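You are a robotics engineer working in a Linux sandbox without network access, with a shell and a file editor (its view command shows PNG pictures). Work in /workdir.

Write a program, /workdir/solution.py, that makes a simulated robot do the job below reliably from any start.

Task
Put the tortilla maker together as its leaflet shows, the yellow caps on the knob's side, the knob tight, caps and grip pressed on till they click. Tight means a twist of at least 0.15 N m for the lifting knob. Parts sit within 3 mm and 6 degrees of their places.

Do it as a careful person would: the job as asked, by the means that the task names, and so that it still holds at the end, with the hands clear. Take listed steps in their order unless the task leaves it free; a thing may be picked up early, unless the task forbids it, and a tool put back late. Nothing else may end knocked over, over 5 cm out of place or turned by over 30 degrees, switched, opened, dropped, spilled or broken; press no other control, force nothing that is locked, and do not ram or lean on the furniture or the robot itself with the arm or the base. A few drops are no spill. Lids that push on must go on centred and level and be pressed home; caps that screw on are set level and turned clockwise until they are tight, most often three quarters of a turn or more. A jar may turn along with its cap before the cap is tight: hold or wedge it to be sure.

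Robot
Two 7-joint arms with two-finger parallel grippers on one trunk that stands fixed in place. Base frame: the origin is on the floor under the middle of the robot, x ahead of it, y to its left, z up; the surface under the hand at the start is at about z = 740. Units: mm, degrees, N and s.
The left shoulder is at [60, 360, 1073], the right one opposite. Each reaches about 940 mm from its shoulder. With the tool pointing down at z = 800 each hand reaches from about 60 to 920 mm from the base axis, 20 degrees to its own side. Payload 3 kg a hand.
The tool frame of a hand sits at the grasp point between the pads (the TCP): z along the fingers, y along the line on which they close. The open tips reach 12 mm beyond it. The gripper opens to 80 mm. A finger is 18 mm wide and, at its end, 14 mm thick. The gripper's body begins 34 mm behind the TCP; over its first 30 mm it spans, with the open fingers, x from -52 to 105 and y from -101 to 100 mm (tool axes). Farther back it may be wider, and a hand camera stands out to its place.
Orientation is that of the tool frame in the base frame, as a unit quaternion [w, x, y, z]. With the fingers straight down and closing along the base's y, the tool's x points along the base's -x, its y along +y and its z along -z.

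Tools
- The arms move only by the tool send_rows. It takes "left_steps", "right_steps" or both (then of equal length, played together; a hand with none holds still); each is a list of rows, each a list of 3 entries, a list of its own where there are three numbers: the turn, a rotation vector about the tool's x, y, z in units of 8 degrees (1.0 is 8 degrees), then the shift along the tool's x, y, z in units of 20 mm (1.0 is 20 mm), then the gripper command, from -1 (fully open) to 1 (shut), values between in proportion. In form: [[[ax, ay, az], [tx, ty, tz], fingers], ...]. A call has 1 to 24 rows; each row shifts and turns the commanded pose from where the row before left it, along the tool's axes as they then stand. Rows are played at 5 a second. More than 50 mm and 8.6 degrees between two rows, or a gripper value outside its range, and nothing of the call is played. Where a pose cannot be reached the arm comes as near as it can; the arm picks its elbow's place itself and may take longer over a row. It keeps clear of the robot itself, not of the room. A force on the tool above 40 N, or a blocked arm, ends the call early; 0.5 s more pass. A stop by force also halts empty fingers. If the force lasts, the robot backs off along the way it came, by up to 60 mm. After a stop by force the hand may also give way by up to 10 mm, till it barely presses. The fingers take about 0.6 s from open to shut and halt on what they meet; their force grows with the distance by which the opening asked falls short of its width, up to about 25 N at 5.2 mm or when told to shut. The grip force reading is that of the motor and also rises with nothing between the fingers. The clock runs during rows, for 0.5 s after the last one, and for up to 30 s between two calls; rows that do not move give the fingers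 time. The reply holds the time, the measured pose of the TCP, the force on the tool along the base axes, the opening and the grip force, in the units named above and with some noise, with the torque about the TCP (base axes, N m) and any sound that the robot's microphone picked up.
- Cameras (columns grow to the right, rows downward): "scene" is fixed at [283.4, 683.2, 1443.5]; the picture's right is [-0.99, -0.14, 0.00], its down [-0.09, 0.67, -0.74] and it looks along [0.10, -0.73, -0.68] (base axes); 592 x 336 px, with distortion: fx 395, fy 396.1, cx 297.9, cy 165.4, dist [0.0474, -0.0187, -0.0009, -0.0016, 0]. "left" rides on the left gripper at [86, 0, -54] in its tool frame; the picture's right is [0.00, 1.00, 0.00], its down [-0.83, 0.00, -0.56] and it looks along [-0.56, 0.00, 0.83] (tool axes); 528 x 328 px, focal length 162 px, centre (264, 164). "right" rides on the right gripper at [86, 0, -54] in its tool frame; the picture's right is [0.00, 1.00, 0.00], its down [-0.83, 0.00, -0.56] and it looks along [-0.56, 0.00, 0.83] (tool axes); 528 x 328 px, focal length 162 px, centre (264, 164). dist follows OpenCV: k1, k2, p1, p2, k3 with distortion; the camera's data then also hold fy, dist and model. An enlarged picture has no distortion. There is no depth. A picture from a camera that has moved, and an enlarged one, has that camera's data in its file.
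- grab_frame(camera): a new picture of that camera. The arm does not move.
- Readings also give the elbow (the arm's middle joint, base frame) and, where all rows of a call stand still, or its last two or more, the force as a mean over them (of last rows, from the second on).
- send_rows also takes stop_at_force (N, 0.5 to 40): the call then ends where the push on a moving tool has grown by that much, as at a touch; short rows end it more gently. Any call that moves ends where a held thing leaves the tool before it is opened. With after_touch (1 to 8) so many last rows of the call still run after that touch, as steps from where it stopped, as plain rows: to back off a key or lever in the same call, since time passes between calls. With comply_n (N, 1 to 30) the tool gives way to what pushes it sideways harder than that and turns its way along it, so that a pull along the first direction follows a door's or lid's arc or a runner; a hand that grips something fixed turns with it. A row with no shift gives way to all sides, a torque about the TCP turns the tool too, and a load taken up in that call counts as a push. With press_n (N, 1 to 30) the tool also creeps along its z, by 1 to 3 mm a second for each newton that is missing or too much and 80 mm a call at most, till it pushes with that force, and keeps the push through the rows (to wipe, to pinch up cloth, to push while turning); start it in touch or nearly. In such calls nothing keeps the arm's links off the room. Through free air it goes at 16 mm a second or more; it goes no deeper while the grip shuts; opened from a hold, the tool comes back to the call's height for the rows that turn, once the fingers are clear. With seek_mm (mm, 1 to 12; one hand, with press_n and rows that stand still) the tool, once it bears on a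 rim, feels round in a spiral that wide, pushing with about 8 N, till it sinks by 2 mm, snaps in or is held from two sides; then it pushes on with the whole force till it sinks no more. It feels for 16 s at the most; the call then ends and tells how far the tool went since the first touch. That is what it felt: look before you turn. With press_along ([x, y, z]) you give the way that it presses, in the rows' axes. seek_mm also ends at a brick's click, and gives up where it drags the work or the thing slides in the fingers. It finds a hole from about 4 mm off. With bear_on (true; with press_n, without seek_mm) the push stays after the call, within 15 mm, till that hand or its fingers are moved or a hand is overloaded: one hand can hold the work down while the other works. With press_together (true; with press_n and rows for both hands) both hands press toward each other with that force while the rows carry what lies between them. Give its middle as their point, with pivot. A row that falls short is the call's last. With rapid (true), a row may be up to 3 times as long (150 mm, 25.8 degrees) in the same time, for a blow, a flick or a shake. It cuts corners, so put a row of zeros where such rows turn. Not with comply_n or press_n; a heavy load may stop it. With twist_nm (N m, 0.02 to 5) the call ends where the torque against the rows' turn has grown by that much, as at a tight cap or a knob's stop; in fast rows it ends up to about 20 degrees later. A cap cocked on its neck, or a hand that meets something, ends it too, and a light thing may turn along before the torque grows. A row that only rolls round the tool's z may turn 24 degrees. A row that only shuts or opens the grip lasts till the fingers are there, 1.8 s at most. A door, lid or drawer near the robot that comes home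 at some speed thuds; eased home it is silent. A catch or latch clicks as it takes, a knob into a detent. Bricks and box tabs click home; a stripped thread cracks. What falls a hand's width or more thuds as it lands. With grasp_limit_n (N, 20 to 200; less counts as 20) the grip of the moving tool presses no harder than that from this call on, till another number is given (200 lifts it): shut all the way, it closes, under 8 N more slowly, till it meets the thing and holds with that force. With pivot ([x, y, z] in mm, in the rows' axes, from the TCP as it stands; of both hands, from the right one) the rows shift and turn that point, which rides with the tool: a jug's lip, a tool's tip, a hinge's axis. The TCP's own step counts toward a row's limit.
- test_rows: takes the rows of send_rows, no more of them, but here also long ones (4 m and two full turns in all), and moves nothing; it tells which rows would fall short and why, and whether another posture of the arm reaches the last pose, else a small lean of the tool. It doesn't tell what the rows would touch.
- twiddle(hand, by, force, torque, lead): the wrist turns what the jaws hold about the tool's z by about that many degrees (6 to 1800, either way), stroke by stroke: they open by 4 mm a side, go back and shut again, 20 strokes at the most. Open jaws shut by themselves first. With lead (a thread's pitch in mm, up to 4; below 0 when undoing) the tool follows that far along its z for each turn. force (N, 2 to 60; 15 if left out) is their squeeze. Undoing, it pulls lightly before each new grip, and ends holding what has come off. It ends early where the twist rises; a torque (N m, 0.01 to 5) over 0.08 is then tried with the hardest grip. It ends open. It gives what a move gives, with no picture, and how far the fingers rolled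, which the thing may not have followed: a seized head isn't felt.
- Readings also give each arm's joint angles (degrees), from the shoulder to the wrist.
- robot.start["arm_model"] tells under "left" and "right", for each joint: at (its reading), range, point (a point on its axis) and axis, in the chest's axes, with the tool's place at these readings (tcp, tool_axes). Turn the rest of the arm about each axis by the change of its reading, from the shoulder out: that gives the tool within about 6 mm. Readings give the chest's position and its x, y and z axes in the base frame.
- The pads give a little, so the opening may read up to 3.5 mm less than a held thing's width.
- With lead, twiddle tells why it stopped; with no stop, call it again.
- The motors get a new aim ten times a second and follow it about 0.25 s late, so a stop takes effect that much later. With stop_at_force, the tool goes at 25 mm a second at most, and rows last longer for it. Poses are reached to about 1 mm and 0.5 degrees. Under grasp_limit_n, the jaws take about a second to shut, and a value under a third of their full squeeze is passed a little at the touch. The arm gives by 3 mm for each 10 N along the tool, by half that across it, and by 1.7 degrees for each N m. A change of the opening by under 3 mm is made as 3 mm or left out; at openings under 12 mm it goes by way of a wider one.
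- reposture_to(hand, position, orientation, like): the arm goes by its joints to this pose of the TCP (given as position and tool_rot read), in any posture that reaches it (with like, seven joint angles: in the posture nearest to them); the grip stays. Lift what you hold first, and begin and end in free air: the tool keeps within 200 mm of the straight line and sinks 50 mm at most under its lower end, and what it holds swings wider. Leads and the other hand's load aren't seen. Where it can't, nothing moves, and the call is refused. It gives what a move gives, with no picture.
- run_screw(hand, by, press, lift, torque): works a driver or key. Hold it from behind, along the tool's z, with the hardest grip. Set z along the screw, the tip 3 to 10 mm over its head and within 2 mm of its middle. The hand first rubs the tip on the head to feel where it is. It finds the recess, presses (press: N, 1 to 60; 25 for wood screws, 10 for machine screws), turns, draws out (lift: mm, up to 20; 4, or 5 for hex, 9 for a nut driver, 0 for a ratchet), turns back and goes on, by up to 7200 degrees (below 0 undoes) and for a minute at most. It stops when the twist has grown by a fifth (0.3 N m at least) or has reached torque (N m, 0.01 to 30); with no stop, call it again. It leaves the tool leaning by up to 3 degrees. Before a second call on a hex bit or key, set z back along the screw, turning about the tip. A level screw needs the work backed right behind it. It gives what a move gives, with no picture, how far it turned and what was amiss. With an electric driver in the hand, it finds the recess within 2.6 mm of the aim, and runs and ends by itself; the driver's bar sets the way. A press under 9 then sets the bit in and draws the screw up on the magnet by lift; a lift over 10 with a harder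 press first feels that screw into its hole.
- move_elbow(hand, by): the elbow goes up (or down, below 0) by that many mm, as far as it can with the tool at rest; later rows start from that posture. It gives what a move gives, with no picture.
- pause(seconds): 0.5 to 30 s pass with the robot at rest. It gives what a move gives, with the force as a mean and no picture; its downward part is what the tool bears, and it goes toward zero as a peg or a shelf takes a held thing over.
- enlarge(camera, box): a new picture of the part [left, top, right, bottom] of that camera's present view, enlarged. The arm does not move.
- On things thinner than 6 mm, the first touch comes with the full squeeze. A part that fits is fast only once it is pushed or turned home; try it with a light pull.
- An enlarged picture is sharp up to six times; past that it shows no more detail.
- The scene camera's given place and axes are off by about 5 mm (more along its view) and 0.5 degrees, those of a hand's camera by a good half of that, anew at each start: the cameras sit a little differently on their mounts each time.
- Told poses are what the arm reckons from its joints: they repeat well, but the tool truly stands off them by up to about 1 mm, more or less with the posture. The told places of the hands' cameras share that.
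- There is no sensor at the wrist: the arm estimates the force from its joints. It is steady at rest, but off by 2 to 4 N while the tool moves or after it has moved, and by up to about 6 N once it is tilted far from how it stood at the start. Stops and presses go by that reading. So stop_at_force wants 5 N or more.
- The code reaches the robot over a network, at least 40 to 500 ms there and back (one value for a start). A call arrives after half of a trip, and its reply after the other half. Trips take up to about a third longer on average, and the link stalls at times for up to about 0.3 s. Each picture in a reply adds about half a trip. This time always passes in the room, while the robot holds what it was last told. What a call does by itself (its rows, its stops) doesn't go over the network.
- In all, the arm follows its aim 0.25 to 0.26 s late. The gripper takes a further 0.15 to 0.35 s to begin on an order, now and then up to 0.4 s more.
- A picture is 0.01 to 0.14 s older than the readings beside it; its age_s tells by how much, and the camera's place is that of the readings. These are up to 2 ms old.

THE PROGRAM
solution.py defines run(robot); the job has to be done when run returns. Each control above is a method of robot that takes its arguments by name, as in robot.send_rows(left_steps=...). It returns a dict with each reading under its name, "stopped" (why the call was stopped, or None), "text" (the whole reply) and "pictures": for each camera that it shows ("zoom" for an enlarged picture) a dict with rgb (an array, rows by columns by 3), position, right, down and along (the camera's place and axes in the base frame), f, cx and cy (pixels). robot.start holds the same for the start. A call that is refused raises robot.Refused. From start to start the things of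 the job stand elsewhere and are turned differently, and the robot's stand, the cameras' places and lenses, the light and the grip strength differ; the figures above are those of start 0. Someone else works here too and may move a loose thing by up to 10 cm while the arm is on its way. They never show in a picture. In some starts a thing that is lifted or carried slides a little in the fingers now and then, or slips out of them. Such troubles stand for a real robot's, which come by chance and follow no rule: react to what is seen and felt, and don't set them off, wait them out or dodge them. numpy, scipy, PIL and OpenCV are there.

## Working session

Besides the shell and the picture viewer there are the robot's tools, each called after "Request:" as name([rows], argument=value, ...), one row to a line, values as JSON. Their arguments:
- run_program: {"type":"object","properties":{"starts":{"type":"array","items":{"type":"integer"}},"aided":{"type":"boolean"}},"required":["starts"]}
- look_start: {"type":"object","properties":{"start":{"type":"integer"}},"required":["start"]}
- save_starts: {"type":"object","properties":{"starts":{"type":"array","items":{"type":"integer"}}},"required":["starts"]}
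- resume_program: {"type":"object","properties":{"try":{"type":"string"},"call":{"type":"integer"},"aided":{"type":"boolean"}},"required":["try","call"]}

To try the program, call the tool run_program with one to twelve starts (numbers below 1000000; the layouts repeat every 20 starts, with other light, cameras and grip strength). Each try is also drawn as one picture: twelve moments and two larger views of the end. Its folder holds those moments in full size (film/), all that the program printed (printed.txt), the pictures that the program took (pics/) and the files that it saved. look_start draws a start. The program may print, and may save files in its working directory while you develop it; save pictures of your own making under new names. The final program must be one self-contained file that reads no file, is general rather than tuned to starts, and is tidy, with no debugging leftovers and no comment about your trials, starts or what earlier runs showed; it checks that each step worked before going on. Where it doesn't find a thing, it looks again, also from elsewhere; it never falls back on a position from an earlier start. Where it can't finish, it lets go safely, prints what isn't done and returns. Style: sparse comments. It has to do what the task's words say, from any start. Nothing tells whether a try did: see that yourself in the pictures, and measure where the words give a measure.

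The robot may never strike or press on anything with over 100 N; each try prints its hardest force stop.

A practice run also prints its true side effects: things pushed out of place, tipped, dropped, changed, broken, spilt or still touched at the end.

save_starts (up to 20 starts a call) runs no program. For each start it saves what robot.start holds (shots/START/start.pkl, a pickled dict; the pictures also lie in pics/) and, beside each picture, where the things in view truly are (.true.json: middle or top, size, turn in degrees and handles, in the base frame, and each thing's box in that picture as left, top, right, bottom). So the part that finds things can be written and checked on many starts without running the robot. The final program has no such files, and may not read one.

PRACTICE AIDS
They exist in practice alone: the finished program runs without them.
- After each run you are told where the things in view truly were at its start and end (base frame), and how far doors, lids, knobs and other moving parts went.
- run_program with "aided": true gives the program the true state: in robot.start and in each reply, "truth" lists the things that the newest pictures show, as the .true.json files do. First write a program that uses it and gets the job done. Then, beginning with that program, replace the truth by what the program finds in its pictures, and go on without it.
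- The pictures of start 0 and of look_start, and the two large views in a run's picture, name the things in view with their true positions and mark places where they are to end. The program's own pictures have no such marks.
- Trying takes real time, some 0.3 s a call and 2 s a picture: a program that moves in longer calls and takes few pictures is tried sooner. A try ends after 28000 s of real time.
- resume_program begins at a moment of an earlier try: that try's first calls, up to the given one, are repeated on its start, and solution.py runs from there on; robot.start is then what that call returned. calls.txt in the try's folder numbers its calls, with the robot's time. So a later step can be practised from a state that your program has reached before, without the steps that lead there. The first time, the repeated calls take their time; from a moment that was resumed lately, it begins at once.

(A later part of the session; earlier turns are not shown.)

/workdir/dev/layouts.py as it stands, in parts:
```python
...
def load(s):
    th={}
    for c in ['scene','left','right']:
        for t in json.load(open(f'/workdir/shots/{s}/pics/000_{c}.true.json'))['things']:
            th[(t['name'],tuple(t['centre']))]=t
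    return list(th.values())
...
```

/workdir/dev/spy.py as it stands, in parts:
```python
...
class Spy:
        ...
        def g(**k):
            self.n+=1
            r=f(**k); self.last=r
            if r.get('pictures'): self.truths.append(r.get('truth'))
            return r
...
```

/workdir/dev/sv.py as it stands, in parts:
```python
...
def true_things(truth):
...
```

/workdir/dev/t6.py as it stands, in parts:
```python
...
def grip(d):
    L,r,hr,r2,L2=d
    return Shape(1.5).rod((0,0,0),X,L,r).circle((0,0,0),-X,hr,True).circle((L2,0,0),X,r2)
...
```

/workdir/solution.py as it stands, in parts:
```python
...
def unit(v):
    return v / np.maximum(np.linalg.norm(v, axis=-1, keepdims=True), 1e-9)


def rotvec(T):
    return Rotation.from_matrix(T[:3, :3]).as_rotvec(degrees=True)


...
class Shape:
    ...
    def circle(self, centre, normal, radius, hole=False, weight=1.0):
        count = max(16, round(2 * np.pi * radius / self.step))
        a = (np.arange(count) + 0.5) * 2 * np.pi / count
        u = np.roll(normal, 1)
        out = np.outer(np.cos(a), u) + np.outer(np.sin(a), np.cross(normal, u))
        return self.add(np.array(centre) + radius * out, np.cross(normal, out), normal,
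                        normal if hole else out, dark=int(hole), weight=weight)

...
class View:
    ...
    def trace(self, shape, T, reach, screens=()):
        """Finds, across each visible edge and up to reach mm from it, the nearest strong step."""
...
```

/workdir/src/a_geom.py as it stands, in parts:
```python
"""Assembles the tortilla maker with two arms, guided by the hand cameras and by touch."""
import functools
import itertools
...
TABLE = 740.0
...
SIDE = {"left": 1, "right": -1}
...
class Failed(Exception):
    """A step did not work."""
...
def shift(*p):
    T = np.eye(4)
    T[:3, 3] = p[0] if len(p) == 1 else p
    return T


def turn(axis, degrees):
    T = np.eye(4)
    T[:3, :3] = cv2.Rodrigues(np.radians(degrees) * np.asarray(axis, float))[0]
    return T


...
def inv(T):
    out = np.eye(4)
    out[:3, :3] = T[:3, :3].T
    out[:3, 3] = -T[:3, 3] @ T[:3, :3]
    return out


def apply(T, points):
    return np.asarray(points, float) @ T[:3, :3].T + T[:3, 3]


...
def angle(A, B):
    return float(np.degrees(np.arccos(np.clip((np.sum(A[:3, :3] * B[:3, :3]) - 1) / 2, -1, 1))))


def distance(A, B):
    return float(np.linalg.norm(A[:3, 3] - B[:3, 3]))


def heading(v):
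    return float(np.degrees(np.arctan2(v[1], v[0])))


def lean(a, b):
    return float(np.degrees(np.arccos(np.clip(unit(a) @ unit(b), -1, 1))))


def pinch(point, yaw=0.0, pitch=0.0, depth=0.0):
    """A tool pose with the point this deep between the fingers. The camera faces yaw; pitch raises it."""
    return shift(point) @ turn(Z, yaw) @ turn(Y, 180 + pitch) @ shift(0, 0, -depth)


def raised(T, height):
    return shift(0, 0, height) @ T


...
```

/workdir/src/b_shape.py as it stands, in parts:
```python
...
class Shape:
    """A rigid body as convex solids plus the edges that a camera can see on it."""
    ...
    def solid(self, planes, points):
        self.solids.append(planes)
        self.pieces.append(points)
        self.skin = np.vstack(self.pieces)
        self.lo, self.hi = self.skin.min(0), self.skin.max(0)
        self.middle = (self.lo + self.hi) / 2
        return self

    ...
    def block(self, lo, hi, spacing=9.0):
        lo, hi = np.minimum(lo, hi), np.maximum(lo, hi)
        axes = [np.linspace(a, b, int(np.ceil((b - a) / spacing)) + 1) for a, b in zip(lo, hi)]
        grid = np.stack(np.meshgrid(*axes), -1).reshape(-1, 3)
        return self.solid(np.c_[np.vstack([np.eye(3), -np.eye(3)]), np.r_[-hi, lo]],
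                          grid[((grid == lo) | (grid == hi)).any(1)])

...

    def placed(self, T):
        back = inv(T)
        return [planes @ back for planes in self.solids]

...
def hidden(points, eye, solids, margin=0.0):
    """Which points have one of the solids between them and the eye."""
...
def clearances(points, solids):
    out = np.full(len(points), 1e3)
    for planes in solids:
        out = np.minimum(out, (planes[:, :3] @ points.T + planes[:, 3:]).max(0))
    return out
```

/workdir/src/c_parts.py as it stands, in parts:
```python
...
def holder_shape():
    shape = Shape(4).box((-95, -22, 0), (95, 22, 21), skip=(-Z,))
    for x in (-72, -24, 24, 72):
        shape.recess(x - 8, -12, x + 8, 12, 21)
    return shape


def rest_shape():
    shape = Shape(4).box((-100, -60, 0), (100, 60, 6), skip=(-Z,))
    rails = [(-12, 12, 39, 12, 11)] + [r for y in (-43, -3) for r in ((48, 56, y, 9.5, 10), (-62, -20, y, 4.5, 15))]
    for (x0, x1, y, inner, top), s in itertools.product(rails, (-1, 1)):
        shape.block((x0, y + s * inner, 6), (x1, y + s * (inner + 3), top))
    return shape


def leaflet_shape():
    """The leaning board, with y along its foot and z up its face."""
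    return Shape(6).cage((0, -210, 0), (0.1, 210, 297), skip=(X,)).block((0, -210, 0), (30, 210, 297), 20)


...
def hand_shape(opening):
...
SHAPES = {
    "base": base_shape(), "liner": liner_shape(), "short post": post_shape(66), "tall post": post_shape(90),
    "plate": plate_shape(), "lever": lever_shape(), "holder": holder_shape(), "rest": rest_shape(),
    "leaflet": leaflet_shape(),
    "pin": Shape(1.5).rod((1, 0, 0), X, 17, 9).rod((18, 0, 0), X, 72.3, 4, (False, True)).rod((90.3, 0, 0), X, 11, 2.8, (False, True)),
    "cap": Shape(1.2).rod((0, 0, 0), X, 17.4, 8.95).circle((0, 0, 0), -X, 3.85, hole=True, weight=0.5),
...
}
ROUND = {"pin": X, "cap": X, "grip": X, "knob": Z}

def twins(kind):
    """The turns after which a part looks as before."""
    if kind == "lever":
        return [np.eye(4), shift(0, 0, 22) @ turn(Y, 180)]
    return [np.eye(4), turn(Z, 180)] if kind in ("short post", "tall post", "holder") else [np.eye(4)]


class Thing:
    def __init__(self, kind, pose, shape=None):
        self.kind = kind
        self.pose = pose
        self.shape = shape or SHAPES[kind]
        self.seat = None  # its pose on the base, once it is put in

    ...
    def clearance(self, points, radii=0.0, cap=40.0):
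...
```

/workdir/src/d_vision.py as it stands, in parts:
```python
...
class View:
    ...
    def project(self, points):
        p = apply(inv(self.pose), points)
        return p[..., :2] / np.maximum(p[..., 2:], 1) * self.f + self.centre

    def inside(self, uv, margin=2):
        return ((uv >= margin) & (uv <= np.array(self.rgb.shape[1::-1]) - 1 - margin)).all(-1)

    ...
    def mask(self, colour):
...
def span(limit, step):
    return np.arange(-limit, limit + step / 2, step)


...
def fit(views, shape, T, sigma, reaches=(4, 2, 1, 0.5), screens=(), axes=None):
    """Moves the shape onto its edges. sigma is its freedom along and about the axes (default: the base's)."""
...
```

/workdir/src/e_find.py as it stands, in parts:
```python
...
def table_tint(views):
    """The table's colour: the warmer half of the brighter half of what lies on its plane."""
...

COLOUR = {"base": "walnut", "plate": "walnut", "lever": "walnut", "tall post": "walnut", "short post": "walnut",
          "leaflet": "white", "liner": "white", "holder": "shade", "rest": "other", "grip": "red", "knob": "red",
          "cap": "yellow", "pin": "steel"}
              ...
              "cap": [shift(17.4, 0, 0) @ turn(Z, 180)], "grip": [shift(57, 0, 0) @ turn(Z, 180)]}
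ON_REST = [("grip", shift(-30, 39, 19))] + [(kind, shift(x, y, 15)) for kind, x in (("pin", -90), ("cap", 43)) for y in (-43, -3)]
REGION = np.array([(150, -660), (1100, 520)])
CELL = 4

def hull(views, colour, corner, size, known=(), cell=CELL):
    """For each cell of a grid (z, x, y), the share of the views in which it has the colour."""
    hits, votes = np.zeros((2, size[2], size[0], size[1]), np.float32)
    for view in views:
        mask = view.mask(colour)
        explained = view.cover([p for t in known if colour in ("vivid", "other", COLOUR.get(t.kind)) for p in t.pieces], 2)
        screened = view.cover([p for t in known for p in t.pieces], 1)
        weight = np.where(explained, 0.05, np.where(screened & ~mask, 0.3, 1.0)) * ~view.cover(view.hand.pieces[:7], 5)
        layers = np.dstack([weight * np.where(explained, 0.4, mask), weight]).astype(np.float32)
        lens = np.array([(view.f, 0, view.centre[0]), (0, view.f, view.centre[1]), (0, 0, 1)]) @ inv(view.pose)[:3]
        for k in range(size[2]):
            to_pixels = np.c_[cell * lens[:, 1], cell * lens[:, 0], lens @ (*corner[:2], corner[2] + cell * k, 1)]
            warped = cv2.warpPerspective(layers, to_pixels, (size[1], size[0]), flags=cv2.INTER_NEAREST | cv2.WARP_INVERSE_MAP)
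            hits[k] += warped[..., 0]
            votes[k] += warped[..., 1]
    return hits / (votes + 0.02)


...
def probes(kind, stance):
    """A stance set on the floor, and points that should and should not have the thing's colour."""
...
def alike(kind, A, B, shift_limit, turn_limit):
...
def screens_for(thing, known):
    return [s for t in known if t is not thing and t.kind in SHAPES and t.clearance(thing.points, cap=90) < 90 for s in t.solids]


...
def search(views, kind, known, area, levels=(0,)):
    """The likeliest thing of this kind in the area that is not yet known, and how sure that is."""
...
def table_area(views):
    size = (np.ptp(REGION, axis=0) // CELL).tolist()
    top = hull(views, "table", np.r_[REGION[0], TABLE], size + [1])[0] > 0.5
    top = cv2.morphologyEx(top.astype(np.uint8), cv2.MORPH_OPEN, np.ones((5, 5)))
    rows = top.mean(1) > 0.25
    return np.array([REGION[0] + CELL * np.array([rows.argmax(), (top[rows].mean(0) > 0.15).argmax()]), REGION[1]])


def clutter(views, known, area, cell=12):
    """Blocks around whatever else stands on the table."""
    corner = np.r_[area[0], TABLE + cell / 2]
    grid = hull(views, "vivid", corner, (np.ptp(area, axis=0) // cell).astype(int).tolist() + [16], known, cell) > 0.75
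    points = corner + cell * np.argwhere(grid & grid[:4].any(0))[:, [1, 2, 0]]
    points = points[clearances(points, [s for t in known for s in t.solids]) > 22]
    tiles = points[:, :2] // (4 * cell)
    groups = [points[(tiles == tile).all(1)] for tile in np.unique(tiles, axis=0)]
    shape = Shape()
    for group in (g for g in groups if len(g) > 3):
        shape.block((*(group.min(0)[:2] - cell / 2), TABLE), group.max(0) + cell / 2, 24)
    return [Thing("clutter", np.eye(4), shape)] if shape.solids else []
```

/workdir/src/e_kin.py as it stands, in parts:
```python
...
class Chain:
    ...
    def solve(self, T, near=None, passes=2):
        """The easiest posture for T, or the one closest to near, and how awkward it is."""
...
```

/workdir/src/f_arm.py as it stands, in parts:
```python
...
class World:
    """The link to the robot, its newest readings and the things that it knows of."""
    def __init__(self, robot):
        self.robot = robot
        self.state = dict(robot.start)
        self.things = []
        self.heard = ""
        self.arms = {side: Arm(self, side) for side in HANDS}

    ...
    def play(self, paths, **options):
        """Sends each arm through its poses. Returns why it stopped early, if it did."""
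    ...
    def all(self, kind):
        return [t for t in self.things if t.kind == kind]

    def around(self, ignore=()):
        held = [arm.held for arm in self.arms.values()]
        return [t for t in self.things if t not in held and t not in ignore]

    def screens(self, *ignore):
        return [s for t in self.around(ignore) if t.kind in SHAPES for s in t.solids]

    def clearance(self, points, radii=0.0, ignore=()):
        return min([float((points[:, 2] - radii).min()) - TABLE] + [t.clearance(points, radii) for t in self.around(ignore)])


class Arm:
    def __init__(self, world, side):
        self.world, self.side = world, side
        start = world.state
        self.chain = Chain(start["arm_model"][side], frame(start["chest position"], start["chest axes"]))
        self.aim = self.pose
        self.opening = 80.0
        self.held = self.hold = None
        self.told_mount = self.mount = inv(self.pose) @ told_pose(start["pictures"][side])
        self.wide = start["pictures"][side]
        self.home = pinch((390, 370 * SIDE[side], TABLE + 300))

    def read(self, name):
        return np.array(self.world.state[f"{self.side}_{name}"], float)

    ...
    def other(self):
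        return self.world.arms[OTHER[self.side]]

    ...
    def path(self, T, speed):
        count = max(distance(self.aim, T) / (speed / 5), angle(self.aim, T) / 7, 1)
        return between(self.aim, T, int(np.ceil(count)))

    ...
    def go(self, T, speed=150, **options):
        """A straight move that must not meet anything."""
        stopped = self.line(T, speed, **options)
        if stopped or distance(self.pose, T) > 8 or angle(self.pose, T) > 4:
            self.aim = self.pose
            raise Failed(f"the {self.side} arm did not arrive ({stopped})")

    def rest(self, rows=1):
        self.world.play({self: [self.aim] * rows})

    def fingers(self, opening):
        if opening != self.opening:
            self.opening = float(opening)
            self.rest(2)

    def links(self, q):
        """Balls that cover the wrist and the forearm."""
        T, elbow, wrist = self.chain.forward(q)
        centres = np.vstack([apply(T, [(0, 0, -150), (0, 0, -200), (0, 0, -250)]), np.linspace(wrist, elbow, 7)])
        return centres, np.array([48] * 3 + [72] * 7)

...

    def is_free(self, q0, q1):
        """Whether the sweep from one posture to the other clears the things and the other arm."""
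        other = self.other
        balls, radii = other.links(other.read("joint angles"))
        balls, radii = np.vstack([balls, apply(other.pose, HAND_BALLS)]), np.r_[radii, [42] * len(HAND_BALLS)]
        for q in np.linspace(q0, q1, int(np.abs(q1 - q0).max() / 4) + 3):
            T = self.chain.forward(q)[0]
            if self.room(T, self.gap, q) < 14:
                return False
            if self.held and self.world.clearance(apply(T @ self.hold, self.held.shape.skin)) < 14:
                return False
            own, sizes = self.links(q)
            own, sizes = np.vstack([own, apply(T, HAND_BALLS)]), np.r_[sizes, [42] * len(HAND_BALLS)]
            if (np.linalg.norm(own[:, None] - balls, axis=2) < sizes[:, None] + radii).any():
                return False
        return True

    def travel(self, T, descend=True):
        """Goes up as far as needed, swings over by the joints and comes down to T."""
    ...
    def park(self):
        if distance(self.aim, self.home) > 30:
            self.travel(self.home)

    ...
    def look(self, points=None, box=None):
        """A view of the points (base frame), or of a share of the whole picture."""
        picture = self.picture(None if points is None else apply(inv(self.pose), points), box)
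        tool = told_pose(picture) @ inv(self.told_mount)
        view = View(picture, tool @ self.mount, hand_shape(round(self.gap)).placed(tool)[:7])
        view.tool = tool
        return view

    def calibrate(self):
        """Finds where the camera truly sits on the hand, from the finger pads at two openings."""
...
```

```bash
cd /workdir && python3 - <<'EOF'
p='/workdir/src/b_shape.py'; s=open(p).read()
s=s.replace('''    def placed(self, T):''','''    def join(self, other, T, solid=True):
        vectors = [other.edges[:, k:k + 3] @ T[:3, :3].T for k in (3, 6, 9)]
        self.edges = np.vstack([self.edges, np.hstack([apply(T, other.edges[:, :3]), *vectors, other.edges[:, 12:]])])
        for planes, points in zip(other.placed(T), other.pieces) if solid else ():
            self.solid(planes, apply(T, points))
        return self

    def placed(self, T):''')
open(p,'w').write(s)
p='/workdir/src/e_find.py'; s=open(p).read()
line='''ON_REST = [("grip", shift(-30, 39, 19))] + [(kind, shift(x, y, 15)) for kind, x in (("pin", -90), ("cap", 43)) for y in (-43, -3)]\n'''
s=s.replace(line,'')
s=s.replace("known=(), cell=CELL):","known=(), cell=CELL, doubt=0.02):").replace("(votes + 0.02)","(votes + doubt)").replace("+ [16], known, cell) > 0.75","+ [12], known, cell, 1.0) > 0.72")
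open(p,'w').write(s)
p='/workdir/src/c_parts.py'; s=open(p).read()
s=s.replace('''"holder": holder_shape(), "rest": rest_shape(),
    "leaflet": leaflet_shape(),''','''"holder": holder_shape(), "leaflet": leaflet_shape(),''')
s=s.replace('''ROUND = {''',line+'''SHAPES["rest"] = rest_shape()
ROUND = {''')
s=s.replace('''(x1, y + s * (inner + 3), top))
''','''(x1, y + s * (inner + 3), top))
    for kind, T in ON_REST:
        shape.join(SHAPES[kind], T, solid=False)
''').replace("(30, 210, 297), 20)","(14, 210, 297), 20)")
open(p,'w').write(s)
p='/workdir/src/a_geom.py'; s=open(p).read()
s=s.replace('''def pinch(point, yaw=0.0, pitch=0.0, depth=0.0):
    """A tool pose with the point this deep between the fingers. The camera faces yaw; pitch raises it."""
    return shift(point) @ turn(Z, yaw) @ turn(Y, 180 + pitch) @ shift(0, 0, -depth)
''','''def pinch(point, yaw=0.0, pitch=0.0):
    """A tool pose with the fingers down. The camera faces yaw; pitch raises it."""
    return shift(point) @ turn(Z, yaw) @ turn(Y, 180 + pitch)


def backed(T, way):
    return T @ shift(0, 0, -way)
''')
open(p,'w').write(s)
p='/workdir/src/f_arm.py'; s=open(p).read()
s=s.replace('''        view = View(picture, tool @ self.mount, hand_shape(round(self.gap)).placed(tool)[:7])
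        view.tool = tool
''','''        view = View(picture, tool @ self.mount, Thing("hand", tool, hand_shape(round(self.gap))))
        view.tint = self.tint
''')
s=s.replace("self.held = self.hold = None","self.held = self.hold = self.tint = None")
s=s.replace('''        self.things = []
''','''        self.things = []
        self.area = None
''')
s=s.replace('''    def screens(self, *ignore):
        return [s for t in self.around(ignore) if t.kind in SHAPES for s in t.solids]

''','''    def loose(self, kind):
        return [t for t in self.all(kind) if not t.seated]

    @property
    def base(self):
        return self.all("base")[0]

    @property
    def assembly(self):
        return [t for t in self.things if t.seated or t.kind == "base"]

''')
s=s.replace('''    def is_free(self''','''    def effort(self, T, opening, ignore=()):
        """How awkward and how tight the pose is; infinite where it can't be taken."""
        q, cost = self.chain.solve(T, passes=1)
        if q is None:
            return np.inf
        pieces = hand_shape(round(opening)).pieces
        for points, radii in ((apply(T, np.vstack(pieces[:6])), 0), (apply(T, np.vstack(pieces[6:])), 2), self.links(q)):
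            room = self.world.clearance(points, radii, ignore)
            if room < 0.8:
                return np.inf
            cost += 3 / room
        return cost

    def is_free(self''')
s=s.replace('''    def rest(self, rows=1):''','''    def reach(self, T, speed=60, tolerance=0.4):
        """Goes to T by the readings, making up for sag and friction."""
        for _ in range(4):
            self.world.play({self: self.path(T @ inv(self.pose) @ self.aim, speed)})
            self.rest()
            if distance(self.pose, T) < tolerance and angle(self.pose, T) < 0.3 or distance(self.pose, self.aim) > 6:
                break
        if distance(self.pose, T) > 2.5:
            self.aim = self.pose
            raise Failed(f"the {self.side} arm is held up")

    def rest(self, rows=1):''')
open(p,'w').write(s)
p='/workdir/src/c_parts.py'; s=open(p).read()
s=s.replace("self.seat = None  # its pose on the base, once it is put in","self.seated = False")
open(p,'w').write(s)
EOF
cat > src/g_look.py <<'EOF'
# ---------------------------------------------------------------- looking

TILES = [(x, y, x + 0.5, y + 0.5) for x in (0, 0.5) for y in (0, 0.4)]
WANTED = [["leaflet"], ["liner"], ["base"], ["plate"], ["lever"], ["holder"], ["rest"],
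          ["tall post", "short post"] * 2, ["grip"], ["knob"], ["cap"] * 2, ["pin"] * 2]


def scan(arm, sway):
    """Pictures of this arm's half of the table."""
    views = []
    for far, y in ((False, 370), (False, 110), (True, 110), (True, 370)):
        x = np.clip(table_area(views)[0, 0] + 330, 540, 700) if far else 400
        arm.travel(pinch((x - sway, (y - sway) * SIDE[arm.side], TABLE + 320), 0, 12))
        arm.rest()
        views += [arm.look(box=box) for box in TILES]
        if arm.tint is None and len(views) > len(TILES):
            arm.tint = table_tint(views)
            for view in views:
                view.tint = arm.tint
    arm.park()
    return views


def identify(world, views, area, levels=(0,)):
    """Adds the things that are missing from the world, where the views show them."""
    for group in WANTED:
        while missing := [k for k in dict.fromkeys(group) if len(world.all(k)) < group.count(k)]:
            thing, score = max((search(views, k, world.around(), area, levels) for k in missing), key=lambda r: r[1])
            log("found", missing, thing and thing.kind, thing and thing.middle, score)  # DEV
            if score < 0.42:
                break
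            world.things.append(thing)
            if thing.kind == "leaflet":
                area[1, 0] = world.area[1, 0] = min(area[1, 0], thing.pose[0, 3] + 90)
            if thing.kind == "rest":
                world.things += [Thing(kind, thing.pose @ T) for kind, T in ON_REST if not world.all(kind)]


def survey(world, sway=0):
    for arm in world.arms.values():
        arm.park()
    views = [view for arm in world.arms.values() for view in scan(arm, sway)]
    dump_views(world, views)  # DEV
    world.things = [t for t in world.things if t.kind != "clutter"]
    if world.area is None:
        world.area = table_area(views) + [(8, 8), (0, 0)]
        wall = Shape().block((-400, -300, 0), (1500, -33, 2000), 2000)
        world.things.append(Thing("wall", shift(0, world.area[0, 1], 0), wall))
    else:
        forget_moved(world, views)
    identify(world, views, world.area.copy())
    identify(world, views, world.area.copy(), (6, 22, 44))
    world.things += clutter(views, world.around(), world.area)


def is_there(views, thing, known):
    """False where the views show other colours in the thing's place."""
    points = thing.points[::3]
    points = points + 0.3 * (points.mean(0) - points) if thing.kind != "pin" else apply(thing.pose, np.outer(span(5, 1) + 9, X))
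    screens, seen = screens_for(thing, known), []
    for view in views:
        uv = view.project(points)
        shown = view.inside(uv) & ~hidden(points, view.pose[:3, 3], view.screens, 4) & ~hidden(points, view.pose[:3, 3], screens)
        if shown.any():
            seen += view.mask(COLOUR[thing.kind])[tuple(uv[shown].round().astype(int).T[::-1])].tolist()
    return len(seen) < len(points) / 2 or np.mean(seen) > 0.6


def forget_moved(world, views, near=None):
    parts = [t for t in world.around() if t.kind in GRASPS and not t.seated]
    gone = [t for t in parts if (near is None or np.linalg.norm(t.middle - near) < 260) and not is_there(views, t, world.around())]
    world.things = [t for t in world.things if t not in gone]
    log("gone", [t.kind for t in gone]) if gone else None  # DEV
    return gone


def refit(world, views, thing, sigma=(3, 3, 2, 0.3, 0.3, 3), axes=None, reaches=(3, 1.5, 0.8, 0.5)):
    """The thing's pose in close views, and how well they bear it out."""
    screens = screens_for(thing, world.things)
    T, score = fit(views, thing.shape, thing.pose, sigma, reaches, screens, axes)
    if score < 0.7:
        wider = fit(views, thing.shape, thing.pose, 2 * np.array(sigma), (9, 6, 4) + reaches, screens, axes)
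        T, score = max((T, score), wider, key=lambda r: r[1])
    show(world, views, thing, T, score, screens)  # DEV
    return T, score


def see_held(arm, views):
    """Measures how the part sits in the fingers."""
    thing, tool = arm.held, views[-1].hand.pose
    thing.pose = tool @ arm.hold
    T, score = refit(arm.world, views, thing, (3, 1, 3, 1, 5, 1), tool)
    if score < 0.45:
        raise Failed(f"the {thing.kind} does not sit in the fingers as it should")
    thing.pose, arm.hold = T, inv(tool) @ T


EOF
cat > src/h_plan.py <<'EOF'
# ---------------------------------------------------------------- choosing grasps

# Where each part is pinched: the point, the yaws of the hand with the part's width there, and the pitches.
POST_SIDES = {0: 30, 90: 20, 180: 30, 270: 20}
GRASPS = {
    "liner": ((94.5, 0, 14), {90: 7, 270: 7}, span(30, 15)),
    "short post": ((0, 0, 54), POST_SIDES, span(90, 15)),
    "tall post": ((0, 0, 78), POST_SIDES, span(90, 15)),
    "plate": ((0, 3, 33), {90: 29.6, 270: 29.6}, span(30, 10)),
    "lever": ((0, 5, 12), {90: 30, 270: 30}, span(30, 10)),
    "pin": ((7, 0, 0), {0: 18}, span(20, 10)),
    "cap": ((12.5, 0, 0), {180: 18}, span(20, 10)),
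    "grip": ((32, 0, 0), {0: 26, 180: 26}, span(45, 15)),
    "knob": ((0, 0, 20), dict.fromkeys(range(0, 360, 30), 28), span(30, 15)),
}
SLACK = 8  # how much wider than a part the fingers open around it


@dataclasses.dataclass
class Grasp:
    arm: Arm
    tool: np.ndarray  # in the part's frame
    width: float
    cost: float
    goal: np.ndarray = None


def level_roll(thing):
    """Rolls a round part's frame about its axis so that its z points as far up as it can."""
    if thing.kind in ("pin", "cap", "grip"):
        up = thing.pose[2, :3]
        thing.pose = thing.pose @ turn(X, np.degrees(np.arctan2(-up[1], up[2])))
    if thing.kind == "lever":
        thing.pose = max((thing.pose @ twin for twin in twins("lever")), key=lambda T: T[2, 2])


def all_grasps(world, kind):
    point, widths, pitches = GRASPS[kind]
    return [Grasp(arm, backed(pinch(point, yaw, pitch), way), width, (pitch / 30) ** 2 + (way - 3) / 2.5)
            for arm in world.arms.values() for yaw, width in widths.items() for pitch in pitches for way in (3, 5.5, 8)]


def strain(grasp, pose, ignore=()):
    """The effort of holding a part that is at this pose, and of getting to and from it."""
    T = pose @ grasp.tool
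    if T[2, 2] > -0.45 or abs(T[2, 1]) > 0.55:
        return np.inf
    cost = grasp.arm.effort(T, grasp.width + SLACK, ignore)
    if np.isfinite(cost):
        cost += 0.3 * grasp.arm.effort(raised(backed(T, 25), 25), grasp.width + SLACK, ignore)
    return cost + (lean(T[:3, 2], -Z) / 40) ** 2


def picks(world, thing):
    level_roll(thing)
    options = [dataclasses.replace(g, cost=g.cost + strain(g, thing.pose)) for g in all_grasps(world, thing.kind)]
    return sorted((g for g in options if np.isfinite(g.cost)), key=lambda g: g.cost)


def best_placing(thing, grasps, goals, entry):
    """The cheapest of the grasps that also serves at one of the goals, reached from the entry's side."""
    best = None
    for grasp, goal in itertools.product(grasps, goals):
        if best and grasp.cost > best.cost:
            break
        cost = grasp.cost + strain(grasp, goal, [thing])
        if cost < (best.cost if best else np.inf) and np.isfinite(strain(grasp, shift(entry) @ goal, [thing])):
            best = dataclasses.replace(grasp, cost=cost, goal=goal)
    return best


def free_spots(world, thing):
    """Places on the bare table, the roomiest and most central first."""
    (x0, y0), (x1, _) = world.area
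    spots = np.array([(x, y, TABLE + 2) for x in np.arange(x0 + 50, x1 - 150, 25) for y in np.arange(y0 + 100, 350, 25)])
    room = clearances(spots, [s for t in world.around([thing]) for s in t.solids]) - np.linalg.norm(thing.shape.hi - thing.shape.lo) / 2
    worth = np.minimum(room, 60) - 0.15 * np.linalg.norm(spots[:, :2] - (480, 0), axis=1)
    chosen = []
    for k in np.argsort(-worth):
        if room[k] > 12 and all(np.linalg.norm(spots[k] - spot) > 90 for spot in chosen):
            chosen.append(spots[k])
    return [spot - 2 * Z for spot in chosen[:6]]


def plan_stopover(world, thing, grasps, goals, entry):
    """A way to set the part down so that it can then be taken to a goal."""
    onward = [p for g in all_grasps(world, thing.kind) if g.cost < 4.5 and (p := best_placing(thing, [g], goals, entry))]
    best, lowest = None, np.inf
    for spot in free_spots(world, thing):
        for stance, yaw in itertools.product(range(3 if "post" in thing.kind else 1), range(0, 360, 30)):
            pose = shift(spot) @ turn(Z, yaw) @ probes(thing.kind, stance)[0]
            first = best_placing(thing, grasps[:12], [pose], 40 * Z)
            if first and first.cost < lowest:
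                cost = first.cost + min([g.cost + strain(g, pose, [thing]) for g in onward] + [40])
                if cost < lowest:
                    best, lowest = first, cost
        if lowest < 25:
            break
    return best


EOF
sed -i 's/^import functools/import dataclasses\nimport functools/' src/a_geom.py
cat > dev/t16.py <<'EOF'
from sv import *
import time
class R: pass
def log(*a): pass
def fake_world(s):
    r=R(); r.start=pickle.load(open(f'shots/{s}/start.pkl','rb')); w=World(r); truth=layouts.load(s); w.things=true_things(truth)
    for t in w.things:
        if 'post' in t.kind and t.tilt>45:
            t.pose=shift(t.centre)@turn(Z,heading(t.pose[:3,0]))@(turn(X,90) if t.centre[2]>752 and t.tilt==90 else turn(Y,t.tilt))@shift(-t.shape.middle)
    B=w.base.pose
    front={0:708,1:855,2:891,3:667,4:742,5:887,6:764,7:867,8:1001,9:914,10:745,17:647,19:672}.get(s,B[0,3]+200)
    w.things.append(Thing('leaflet',shift(front,-40,745)@turn(Y,30)))
    H=w.all('holder'); hx,hy=(H[0].pose[:2,3] if H else (280,147)); 
    w.area=np.array([(round((hx-130)/50)*50+28,round((hy-147)/50)*50-516),(front+90,520)])
    w.things.append(Thing("wall", shift(0, w.area[0, 1], 0), Shape().block((-400, -300, 0), (1500, -33, 2000), 2000)))
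    return w
rolls=[turn(X,a) for a in (0,-12,12,-24,24)]
STEPS=[('liner',shift(0,0,20),[np.eye(4)],30*Z)]+[(k,shift(x,y,8),twins(k),30*Z) for k,y in(('short post',103),('tall post',-103)) for x in(-26,26)]+[('plate',shift(0,0,24),[np.eye(4)],80*Z),
('pin',shift(-54,103,57),rolls,-90*X),('knob',shift(55,-51,44),[turn(Z,a) for a in range(0,360,30)],20*Z),('lever',shift(0,0,69),[np.eye(4)],40*Z),('pin',shift(-54,-103,81),rolls,-90*X),
('cap',shift(36.3,103,57),rolls,30*X),('cap',shift(36.3,-103,81),rolls,30*X),('grip',shift(0,125,80)@turn(Z,90),rolls,35*Y)]
if __name__=='__main__':
  for s in map(int,sys.argv[1:]):
    w=fake_world(s); B=w.base.pose; o=f'{s} x={B[0,3]:.0f}: '; t0=time.time()
    for kind,seat,tw,entry in STEPS:
        goals=[B@seat@t for t in tw]; e=B[:3,:3]@entry
        if not w.loose(kind): o+=f'{kind[:3]}:none '; continue
        th=w.loose(kind)[0]; gs=picks(w,th); p=best_placing(th,gs,goals,e)
        if p: o+=f'{kind[:3]}:{p.arm.side[0]}{p.cost:.0f}/{lean((p.goal@p.tool)[:3,2],-Z):.0f} '
        else:
            p=plan_stopover(w,th,gs,goals,e); ok=best_placing(th,all_grasps(w,kind),goals,e)
            o+=f'{kind[:3].upper()}:[{len(gs)} picks, goal {bool(ok)}, via {p and p.goal[:2,3].round().tolist()}] '
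        th.pose=goals[0]; th.seated=True
    print(o,f'{time.time()-t0:.0f}s')
EOF
(python3 -W ignore dev/t16.py 0 1 2 3 4 5 6 7 8 9 > /tmp/o1 2>&1 &  python3 -W ignore dev/t16.py 10 11 12 13 14 15 16 17 18 19 > /tmp/o2 2>&1; wait; cat /tmp/o1 /tmp/o2)
```

```text
0 x=455: lin:r3/0 sho:r1/0 sho:l1/0 tal:r1/0 tal:l1/0 pla:l1/0 pin:l6/10 kno:r3/15 lev:l2/0 PIN:[8 picks, goal True, via [432.0, 161.0]] cap:l8/12 cap:l7/12 gri:l2/0  16s
1 x=703: lin:r4/15 sho:r2/15 sho:r2/0 tal:l1/0 tal:l1/0 pla:l1/0 PIN:[7 picks, goal False, via [432.0, -139.0]] kno:r2/0 lev:l2/0 pin:r11/24 cap:r5/12 cap:r5/0 GRI:[36 picks, goal False, via [505.0, -141.0]]  15s
2 x=665: lin:r3/0 sho:r1/0 sho:r1/0 tal:r9/45 tal:r1/0 pla:l1/0 pin:l6/12 kno:r2/0 lev:l2/0 pin:l5/0 cap:r5/0 cap:r5/0 gri:r5/28  10s
3 x=429: lin:r3/0 sho:r1/0 sho:r2/0 tal:r1/0 tal:l1/0 pla:l1/0 PIN:[6 picks, goal True, via [457.0, 111.0]] kno:l4/30 lev:l2/0 PIN:[8 picks, goal True, via [457.0, 111.0]] cap:r7/0 cap:r7/12 gri:r2/0  21s
4 x=537: lin:r4/15 sho:l2/15 sho:r1/0 tal:l1/0 tal:l1/0 pla:r1/0 pin:l6/0 kno:r2/0 lev:l2/0 pin:l5/0 cap:r8/20 cap:r5/0 gri:r3/0  14s
5 x=727: lin:r3/0 SHO:[36 picks, goal True, via [478.0, -16.0]] sho:r2/0 tal:r2/15 tal:l5/30 pla:l1/0 pin:r6/0 kno:r2/15 lev:l2/0 pin:r6/12 cap:r6/24 CAP:[4 picks, goal True, via [486.0, -37.0]] gri:r2/0  23s
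6 x=509: lin:r3/0 sho:r1/0 SHO:[0 picks, goal True, via None] tal:r1/0 tal:l1/0 pla:r1/0 pin:r6/0 kno:r2/0 lev:l2/0 pin:r6/0 cap:r6/12 cap:r6/24 gri:r2/0  17s
7 x=654: lin:r3/0 sho:r1/0 sho:l4/30 tal:r1/0 tal:r1/0 pla:l2/0 pin:l6/10 kno:r2/0 lev:l2/0 pin:l5/0 cap:r5/0 cap:r5/0 gri:r4/19  14s
8 x=746: lin:r3/0 sho:r4/30 SHO:[51 picks, goal True, via [678.0, 59.0]] tal:l1/0 TAL:[17 picks, goal True, via [603.0, 334.0]] pla:l3/10 PIN:[9 picks, goal False, via [782.0, -389.0]] KNO:[0 picks, goal True, via None] lev:l3/10 pin:r7/0 cap:r5/12 cap:r5/0 GRI:[33 picks, goal False, via None]  49s
9 x=751: lin:r3/0 sho:r4/30 sho:r3/15 tal:l1/0 tal:l1/0 pla:l5/20 PIN:[13 picks, goal False, via [474.0, 284.0]] kno:r2/0 lev:l4/20 pin:r7/0 cap:r5/12 cap:r5/0 GRI:[34 picks, goal False, via [501.0, -91.0]]  17s
10 x=530: lin:r3/0 sho:l1/0 sho:r1/0 tal:l1/0 tal:l1/0 pla:l1/0 PIN:[3 picks, goal True, via [524.0, 61.0]] KNO:[0 picks, goal True, via None] lev:r2/0 PIN:[4 picks, goal True, via [524.0, 61.0]] CAP:[0 picks, goal True, via None] CAP:[0 picks, goal True, via None] gri:r2/0  49s
11 x=550: lin:r3/0 sho:l1/0 sho:r1/0 tal:r1/0 tal:r1/0 pla:l1/0 pin:l6/0 kno:l2/15 lev:l2/0 pin:l5/0 cap:r5/0 cap:r5/0 gri:r2/0  15s
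12 x=714: lin:r3/0 sho:r2/15 SHO:[90 picks, goal True, via [478.0, -91.0]] tal:l1/0 tal:l14/60 pla:l2/10 PIN:[14 picks, goal False, via [424.0, 309.0]] kno:r5/30 lev:l3/10 pin:r6/24 cap:r5/0 cap:r5/0 gri:r7/32  23s
13 x=570: lin:r3/0 sho:l1/0 sho:r2/0 tal:r1/0 tal:r1/0 pla:r1/0 pin:l6/10 kno:r2/0 lev:l2/0 pin:l7/0 cap:r5/0 cap:r5/0 gri:r2/0  13s
14 x=548: lin:r3/0 sho:r1/0 sho:r1/0 tal:l1/0 tal:l1/0 pla:l1/0 pin:l6/10 kno:r2/0 lev:l2/0 pin:l6/0 cap:r6/0 cap:r5/12 gri:r2/0  13s
15 x=667: lin:r3/0 sho:r1/0 sho:r3/15 tal:r1/0 tal:r1/0 pla:l1/0 pin:l6/16 kno:r2/0 lev:l2/0 pin:l5/0 cap:r5/0 cap:r5/0 gri:r5/19  13s
16 x=670: lin:r3/0 SHO:[8 picks, goal True, via [449.0, 351.0]] sho:r1/0 tal:r1/0 tal:r2/0 pla:l1/0 pin:l6/16 kno:r2/0 lev:l2/0 PIN:[2 picks, goal True, via [424.0, -41.0]] cap:r5/0 cap:r5/0 gri:r6/28  16s
17 x=396: LIN:[0 picks, goal True, via None] sho:l1/0 sho:r1/0 tal:r1/0 tal:l1/0 pla:l1/0 pin:l6/0 kno:l2/0 lev:r2/0 PIN:[8 picks, goal True, via [476.0, 155.0]] cap:l8/12 cap:l7/12 gri:l3/0  17s
18 x=631: lin:r3/0 sho:l1/0 sho:l1/0 tal:r2/0 tal:r1/0 pla:l1/0 pin:r6/0 kno:r2/0 lev:l2/0 PIN:[6 picks, goal True, via [651.0, 113.0]] cap:r6/24 cap:r7/0 gri:r3/0  14s
19 x=469: LIN:[0 picks, goal True, via None] sho:l2/0 sho:r2/15 tal:l1/0 tal:l1/0 pla:l1/0 pin:l6/10 KNO:[0 picks, goal True, via None] lev:r2/0 pin:l5/0 CAP:[0 picks, goal True, via None] cap:r7/16 gri:r3/0  47s
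```

```bash
cd /workdir
cat > src/i_skill.py <<'EOF'
# ---------------------------------------------------------------- handling parts

def inspect(arm, thing):
    """Measures a loose part from close by, and makes sure that it and its neighbours are where they were."""
    world = arm.world
    arm.rest()
    if forget_moved(world, [arm.look(box=(0, 0, 1, 1))], thing.middle):
        raise Failed("something has been moved")
    views = [arm.look(thing.points)]
    fits = [refit(world, views, thing, (3, 3, 0.7, 0.5, 0.5, 3), start=thing.pose @ other)
            for other in [UPRIGHT] + LOOKALIKES.get(thing.kind, [])]
    T, score = max([(fits[0][0], fits[0][1] + 0.02)] + fits[1:], key=lambda r: r[1])
    if score < 0.45:
        world.things.remove(thing)
        raise Failed(f"the {thing.kind} is not where it was")
    same, thing.pose = alike(thing.kind, T, thing.pose, 5, 7), T
    if not same:
        raise Failed(f"the {thing.kind} lies differently")


def take(thing, grasp):
    arm = grasp.arm
    log("take", thing.kind, arm.side, thing.middle, grasp.cost, rotvec(grasp.tool))  # DEV
    arm.other.park()
    arm.fingers(grasp.width + SLACK)
    arm.travel(raised(backed(thing.pose @ grasp.tool, 25), 25))
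    inspect(arm, thing)
    arm.reach(backed(thing.pose @ grasp.tool, 25))
    arm.go(backed(arm.aim, -25), stop_at_force=9)
    arm.fingers(0)
    log("closed", arm.gap, arm.read("grasp_force"), arm.read("force"))  # DEV
    if not -4 < arm.gap - grasp.width < 2:
        raise Failed(f"the fingers missed the {thing.kind}")
    arm.held, arm.hold = thing, inv(grasp.tool)
    arm.go(raised(arm.aim, 30), 50)
    arm.rest()
    see_held(arm, [arm.look(apply(arm.pose @ arm.hold, thing.shape.skin))])


def release(arm, width):
    thing, arm.held = arm.held, None
    if thing:
        thing.pose = arm.pose @ arm.hold
    arm.fingers(width + SLACK)
    arm.go(backed(arm.aim, 25), 60)
    arm.go(raised(arm.aim, 25), 100)


def see_base(world, views):
    """Measures the base with all that is on it."""
    base, whole = world.base, Shape()
    for thing in world.assembly:
        if thing is base or "post" in thing.kind:
            whole.join(thing.shape, inv(base.pose) @ thing.pose)
    others = [t for t in world.things if t is not base and not (t.seated and "post" in t.kind)]
    T, score = refit(world, views, Thing("base", base.pose, whole), known=others)
    if score < 0.45:
        raise Failed("the base is not where it was")
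    world.carry(T @ inv(base.pose))


def align(arm, seat, focus, anchor=None, tolerance=0.35):
    """Brings the held part to its seat on the anchor (or the base), seeing both in the same pictures."""
    world, thing = arm.world, arm.held
    for _ in range(4):
        arm.rest()
        thing.pose = arm.pose @ arm.hold
        near = apply(thing.pose, focus) + 22 * np.vstack([np.eye(3), -np.eye(3)])
        views = [arm.look(points) for points in (world.base.points, thing.points, near)]
        see_held(arm, views[1:])
        see_base(world, views)
        if anchor:
            anchor.pose = refit(world, views, anchor, (1, 1, 0.5, 0.5, 0.5, 1))[0]
        T = (anchor or world.base).pose @ seat @ inv(arm.hold)
        error = np.linalg.norm(apply(T @ arm.hold, focus) - apply(thing.pose, focus))
        log("align", thing.kind, apply(T @ arm.hold, focus) - apply(thing.pose, focus), rotvec(T @ inv(arm.pose)), "hold", arm.hold[:3, 3], rotvec(arm.hold), "base", world.base.pose[:3, 3], rotvec(world.base.pose))  # DEV
        if error < tolerance and angle(T, arm.pose) < 0.5:
            return
        arm.reach(T, tolerance=tolerance)


def advance(arm, way, force, speed=15):
    """Moves till the push has grown by the force. Returns how much of the way is left."""
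    start = arm.pose
    offset = arm.aim @ inv(start)
    if arm.line(shift(way) @ arm.aim, speed, stop_at_force=force):
        arm.aim = offset @ arm.pose
    left = float((start[:3, 3] + way - arm.pose[:3, 3]) @ unit(way))
    log("advance", way, "moved", arm.pose[:3, 3] - start[:3, 3], "left", left, arm.read("force"), arm.world.state["stopped"])  # DEV
    return left


def press(arm, direction, force, rows=4, **options):
    start = arm.pose  # DEV
    along = (direction @ arm.pose[:3, :3]).tolist()
    arm.world.play({arm: [arm.aim] * rows}, press_n=force, press_along=along, **options)
    log("press", options, "moved", arm.pose[:3, 3] - start[:3, 3], arm.read("force"), brief(arm.world.state))  # DEV


def check_seat(arm, thing, seat, limit, turn_limit):
    """Looks whether a part that has been let go lies in its seat."""
    world = arm.world
    arm.rest()
    views = [arm.look(world.base.points), arm.look(thing.points)]
    see_base(world, views)
    thing.pose, score = refit(world, views, thing, (2, 2, 2, 2, 2, 2))
    goal = world.base.pose @ seat
    log("check", thing.kind, score, apply(inv(world.base.pose), thing.middle) - apply(seat, thing.shape.middle), rotvec(inv(goal) @ thing.pose))  # DEV
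    if score < 0.45 or not alike(thing.kind, thing.pose, goal, limit, turn_limit):
        raise Failed(f"the {thing.kind} is not in its place")
    thing.seated = True


def set_down(arm, grasp):
    arm.travel(raised(grasp.goal, 25) @ inv(arm.hold))
    arm.rest()
    see_held(arm, [arm.look(apply(arm.pose @ arm.hold, arm.held.shape.skin))])
    arm.reach(raised(grasp.goal, 6) @ inv(arm.hold))
    advance(arm, -7.5 * Z, 6, 10)
    release(arm, grasp.width)


def fetch(world, kind, seats, entry):
    """Picks up a part of this kind and brings it before one of its seats. Returns the grasp and that seat."""
    for _ in range(4):
        goals, side = [world.base.pose @ seat for seat in seats], world.base.pose[:3, :3] @ entry
        options = [(thing, picks(world, thing)) for thing in world.loose(kind)]
        plans = [(thing, plan) for thing, grasps in options if (plan := best_placing(thing, grasps, goals, side, 33))]
        if plans:
            thing, grasp = min(plans, key=lambda p: p[1].cost)
            seat = inv(world.base.pose) @ grasp.goal
            take(thing, grasp)
            grasp.arm.travel(shift(side) @ grasp.goal @ inv(grasp.arm.hold))
            return grasp, seat
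        thing, grasps = max(options, key=lambda o: len(o[1]), default=(None, None))
        grasp = grasps and plan_stopover(world, thing, grasps, goals, side)
        if not grasp:
            break
        take(thing, grasp)
        set_down(grasp.arm, grasp)
    raise Failed(f"no way to bring the {kind} to its place")


EOF
cat > src/j_steps.py <<'EOF'
# ---------------------------------------------------------------- the leaflet's steps

def fit_liner(world):
    grasp, seat = fetch(world, "liner", [shift(0, 0, 20)], 25 * Z)
    arm, thing = grasp.arm, grasp.arm.held
    align(arm, raised(seat, 12), (0, 0, 0))
    advance(arm, -12.5 * Z, 6, 10)
    release(arm, grasp.width)
    check_seat(arm, thing, seat, 2, 1.5)


def fit_post(world, kind, x, y):
    grasp, seat = fetch(world, kind, [shift(x, y, 8) @ twin for twin in twins(kind)], 36 * Z)
    arm, thing = grasp.arm, grasp.arm.held
    align(arm, raised(seat, 20), (0, 0, 0))
    if advance(arm, -22 * Z, 7, 10) > 5:
        press(arm, -Z, 15, seek_mm=3)
    release(arm, grasp.width)
    check_seat(arm, thing, seat, 2, 3)


def fit_plate(world):
    grasp, seat = fetch(world, "plate", [shift(0, 0, 24)], 90 * Z)
    arm, thing = grasp.arm, grasp.arm.held
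    align(arm, raised(seat, 82), (0, 100, 30))
    advance(arm, -74 * Z, 8, 25)
    align(arm, raised(seat, 8), (0, 100, 30))
    advance(arm, -10 * Z, 8, 10)
    release(arm, grasp.width)
    check_seat(arm, thing, seat, 2, 2)


EOF
python3 - <<'EOF'
p='/workdir/src/g_look.py'; s=open(p).read()
s=s.replace('''def refit(world, views, thing, sigma=(3, 3, 2, 0.3, 0.3, 3), axes=None, reaches=(3, 1.5, 0.8, 0.5)):''','''def refit(world, views, thing, sigma=(3, 3, 2, 0.3, 0.3, 3), axes=None, start=None, known=None):''')
s=s.replace('''    screens = screens_for(thing, world.things)
    T, score = fit(views, thing.shape, thing.pose, sigma''','''    screens, reaches = screens_for(thing, known or world.things), (3, 1.5, 0.8, 0.5)
    start = thing.pose if start is None else start
    T, score = fit(views, thing.shape, start, sigma''').replace("fit(views, thing.shape, thing.pose, 2 *","fit(views, thing.shape, start, 2 *")
open(p,'w').write(s)
p='/workdir/src/h_plan.py'; s=open(p).read()
s=s.replace("def best_placing(thing, grasps, goals, entry):","def best_placing(thing, grasps, goals, entry, tilt=90):")
s=s.replace('''            break
        cost = grasp.cost + strain(grasp, goal, [thing])''','''            break
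        if lean((goal @ grasp.tool)[:3, 2], -Z) > tilt:
            continue
        cost = grasp.cost + strain(grasp, goal, [thing])''').replace("best_placing(thing, [g], goals, entry))","best_placing(thing, [g], goals, entry, 33))")
s=s.replace("28), span(30, 15))","28), span(45, 15))")
open(p,'w').write(s)
p='/workdir/src/f_arm.py'; s=open(p).read()
s=s.replace('''    def clearance(self, points, radii=0.0, ignore=()):''','''    def carry(self, move):
        for thing in self.assembly:
            thing.pose = move @ thing.pose

    def clearance(self, points, radii=0.0, ignore=()):''')
open(p,'w').write(s)
EOF
cat > dev/devtools.py <<'EOF'
import pickle, os, time, traceback, re
np.set_printoptions(precision=2,suppress=True,linewidth=250)
class Spy:
    def __init__(self, robot):
        global SPY; SPY=self
        self._r=robot; self.start=robot.start; self.Refused=robot.Refused; self.truths=[robot.start.get('truth')]; self.n=0; self.last=robot.start; self.t0=time.time(); self.clock=0
    def __getattr__(self,name):
        f=getattr(self._r,name)
        def g(**k):
            self.n+=1
            try: r=f(**k)
            except self.Refused as e:
                log('REFUSED',name,str(e)[:200]); raise
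            self.last=r; self.clock=r.get('clock',self.clock)
            if r.get('pictures'): self.truths.append(r.get('truth'))
            elif brief(r): log('  >',name,brief(r))
            with open('raw.txt','a') as o: o.write(f"#{self.n} {name} { {a:b for a,b in k.items() if 'steps' not in a} }\n{r['text']}\n")
            return r
        return g
def brief(r):
    return ' | '.join(l for l in r['text'].split('\n') if l and not re.match(r'(left_|right_|chest|clock)',l))[:300]
def log(*a):
    with open('log.txt','a') as o: o.write(f'[{SPY.n} {SPY.clock:.0f}s r{time.time()-SPY.t0:.0f}] '+' '.join(f'{x:.2f}' if isinstance(x,float) else str(x) for x in a)+'\n')
def draw(v,items,screens=(),k=1):
    im=cv2.resize(v.rgb[:,:,::-1],None,fx=k,fy=k).copy()
    for shape,T in items:
        t=v.trace(shape,T,0.9,screens)
        if not t: continue
        uv=(v.project(apply(T,t['points']))+0.5)*k-0.5
        ok=(np.abs(t['offset'])<np.maximum(0.6/t['size'],1))&(t['sure']>0.3)
        for p,o in zip(uv,ok): cv2.circle(im,tuple(int(round(a*16)) for a in p),16,(0,255,0) if o else (255,0,255),-1,cv2.LINE_AA,4)
    return im[::-1,::-1].copy()
def pack(views):
    return [dict(png=cv2.imencode('.png',v.rgb)[1],f=v.f,c=v.centre+.5,pose=v.pose,tool=v.hand.pose,gap=round(2*abs(v.hand.shape.pieces[0][:,1]).min()),tint=v.tint) for v in views]
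def pack_things(things):
    return [(t.kind,t.pose,t.seated,None if t.shape is SHAPES.get(t.kind) else t.shape.__dict__) for t in things]
def unpack_things(items):
    out=[]
    for k,p,s,d in items:
        sh=None
        if d: sh=Shape(); sh.__dict__.update(d)
        t=Thing(k,p,sh); t.seated=s; out.append(t)
    return out
def dump_views(world,views):
    pickle.dump(dict(views=pack(views),things=pack_things(world.things),area=world.area),open(f'views_{SPY.n}.pkl','wb'))
NSHOW=[0]
def show(world,views,thing,T,score,screens):
    NSHOW[0]+=1
    ims=[draw(v,[(thing.shape,T)],screens) for v in views[-3:]]
    im=np.hstack(ims); cv2.putText(im,f'{SPY.n} {thing.kind} {score:.2f}',(3,320),0,.5,(255,255,0),1)
    name=f'fit_{SPY.n:04d}_{NSHOW[0]:03d}_{thing.kind[:5]}'
    cv2.imwrite(name+'.jpg',im)
    if score<0.65: log('   weak fit',name,score)
def checkpoint(world,name):
    log('CHECKPOINT',name)
    pickle.dump(dict(things=pack_things(world.things),area=world.area,n=SPY.n,arms={h:dict(mount=a.mount,told_mount=a.told_mount,tint=a.tint,opening=a.opening,aim=a.aim) for h,a in world.arms.items()},
        start={k:v for k,v in SPY.start.items()}),open(f'cp_{name}.pkl','wb'))
def restore(robot,path):
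    d=pickle.load(open(path,'rb')); robot.start={**d['start'],**{k:v for k,v in robot.start.items() if k!='pictures'}}; robot.n=d['n']
    w=World(robot); w.things=unpack_things(d['things']); w.area=d['area']
    for h,a in w.arms.items(): a.__dict__.update(d['arms'][h])
    return w
EOF
cat > build.sh <<'EOF'
#!/bin/bash
cd /workdir
if [ "$1" = final ]; then cat src/*.py | grep -v '# DEV$' | sed -e :a -e '/^\n*$/{$d;N;ba' -e '}' > solution.py
else cat src/*.py dev/devtools.py "$@" > solution.py; fi
python3 -m py_compile solution.py && rm -rf __pycache__ && wc -l solution.py
EOF
chmod +x build.sh
cat > dev/x_a.py <<'EOF'
def run(robot):
    robot=Spy(robot); w=World(robot)
    try:
        for arm in w.arms.values():
            arm.park(); arm.calibrate()
        survey(w); checkpoint(w,'survey')
        fit_liner(w); checkpoint(w,'liner')
        for kind,y in (('short post',103),('tall post',-103)):
            for x in (-26,26): fit_post(w,kind,x,y)
        checkpoint(w,'posts')
        fit_plate(w); checkpoint(w,'plate')
    except Exception as e:
        log(traceback.format_exc()); print('FAIL',repr(e))
EOF
./build.sh dev/x_a.py
```

```text
1538 solution.py
```

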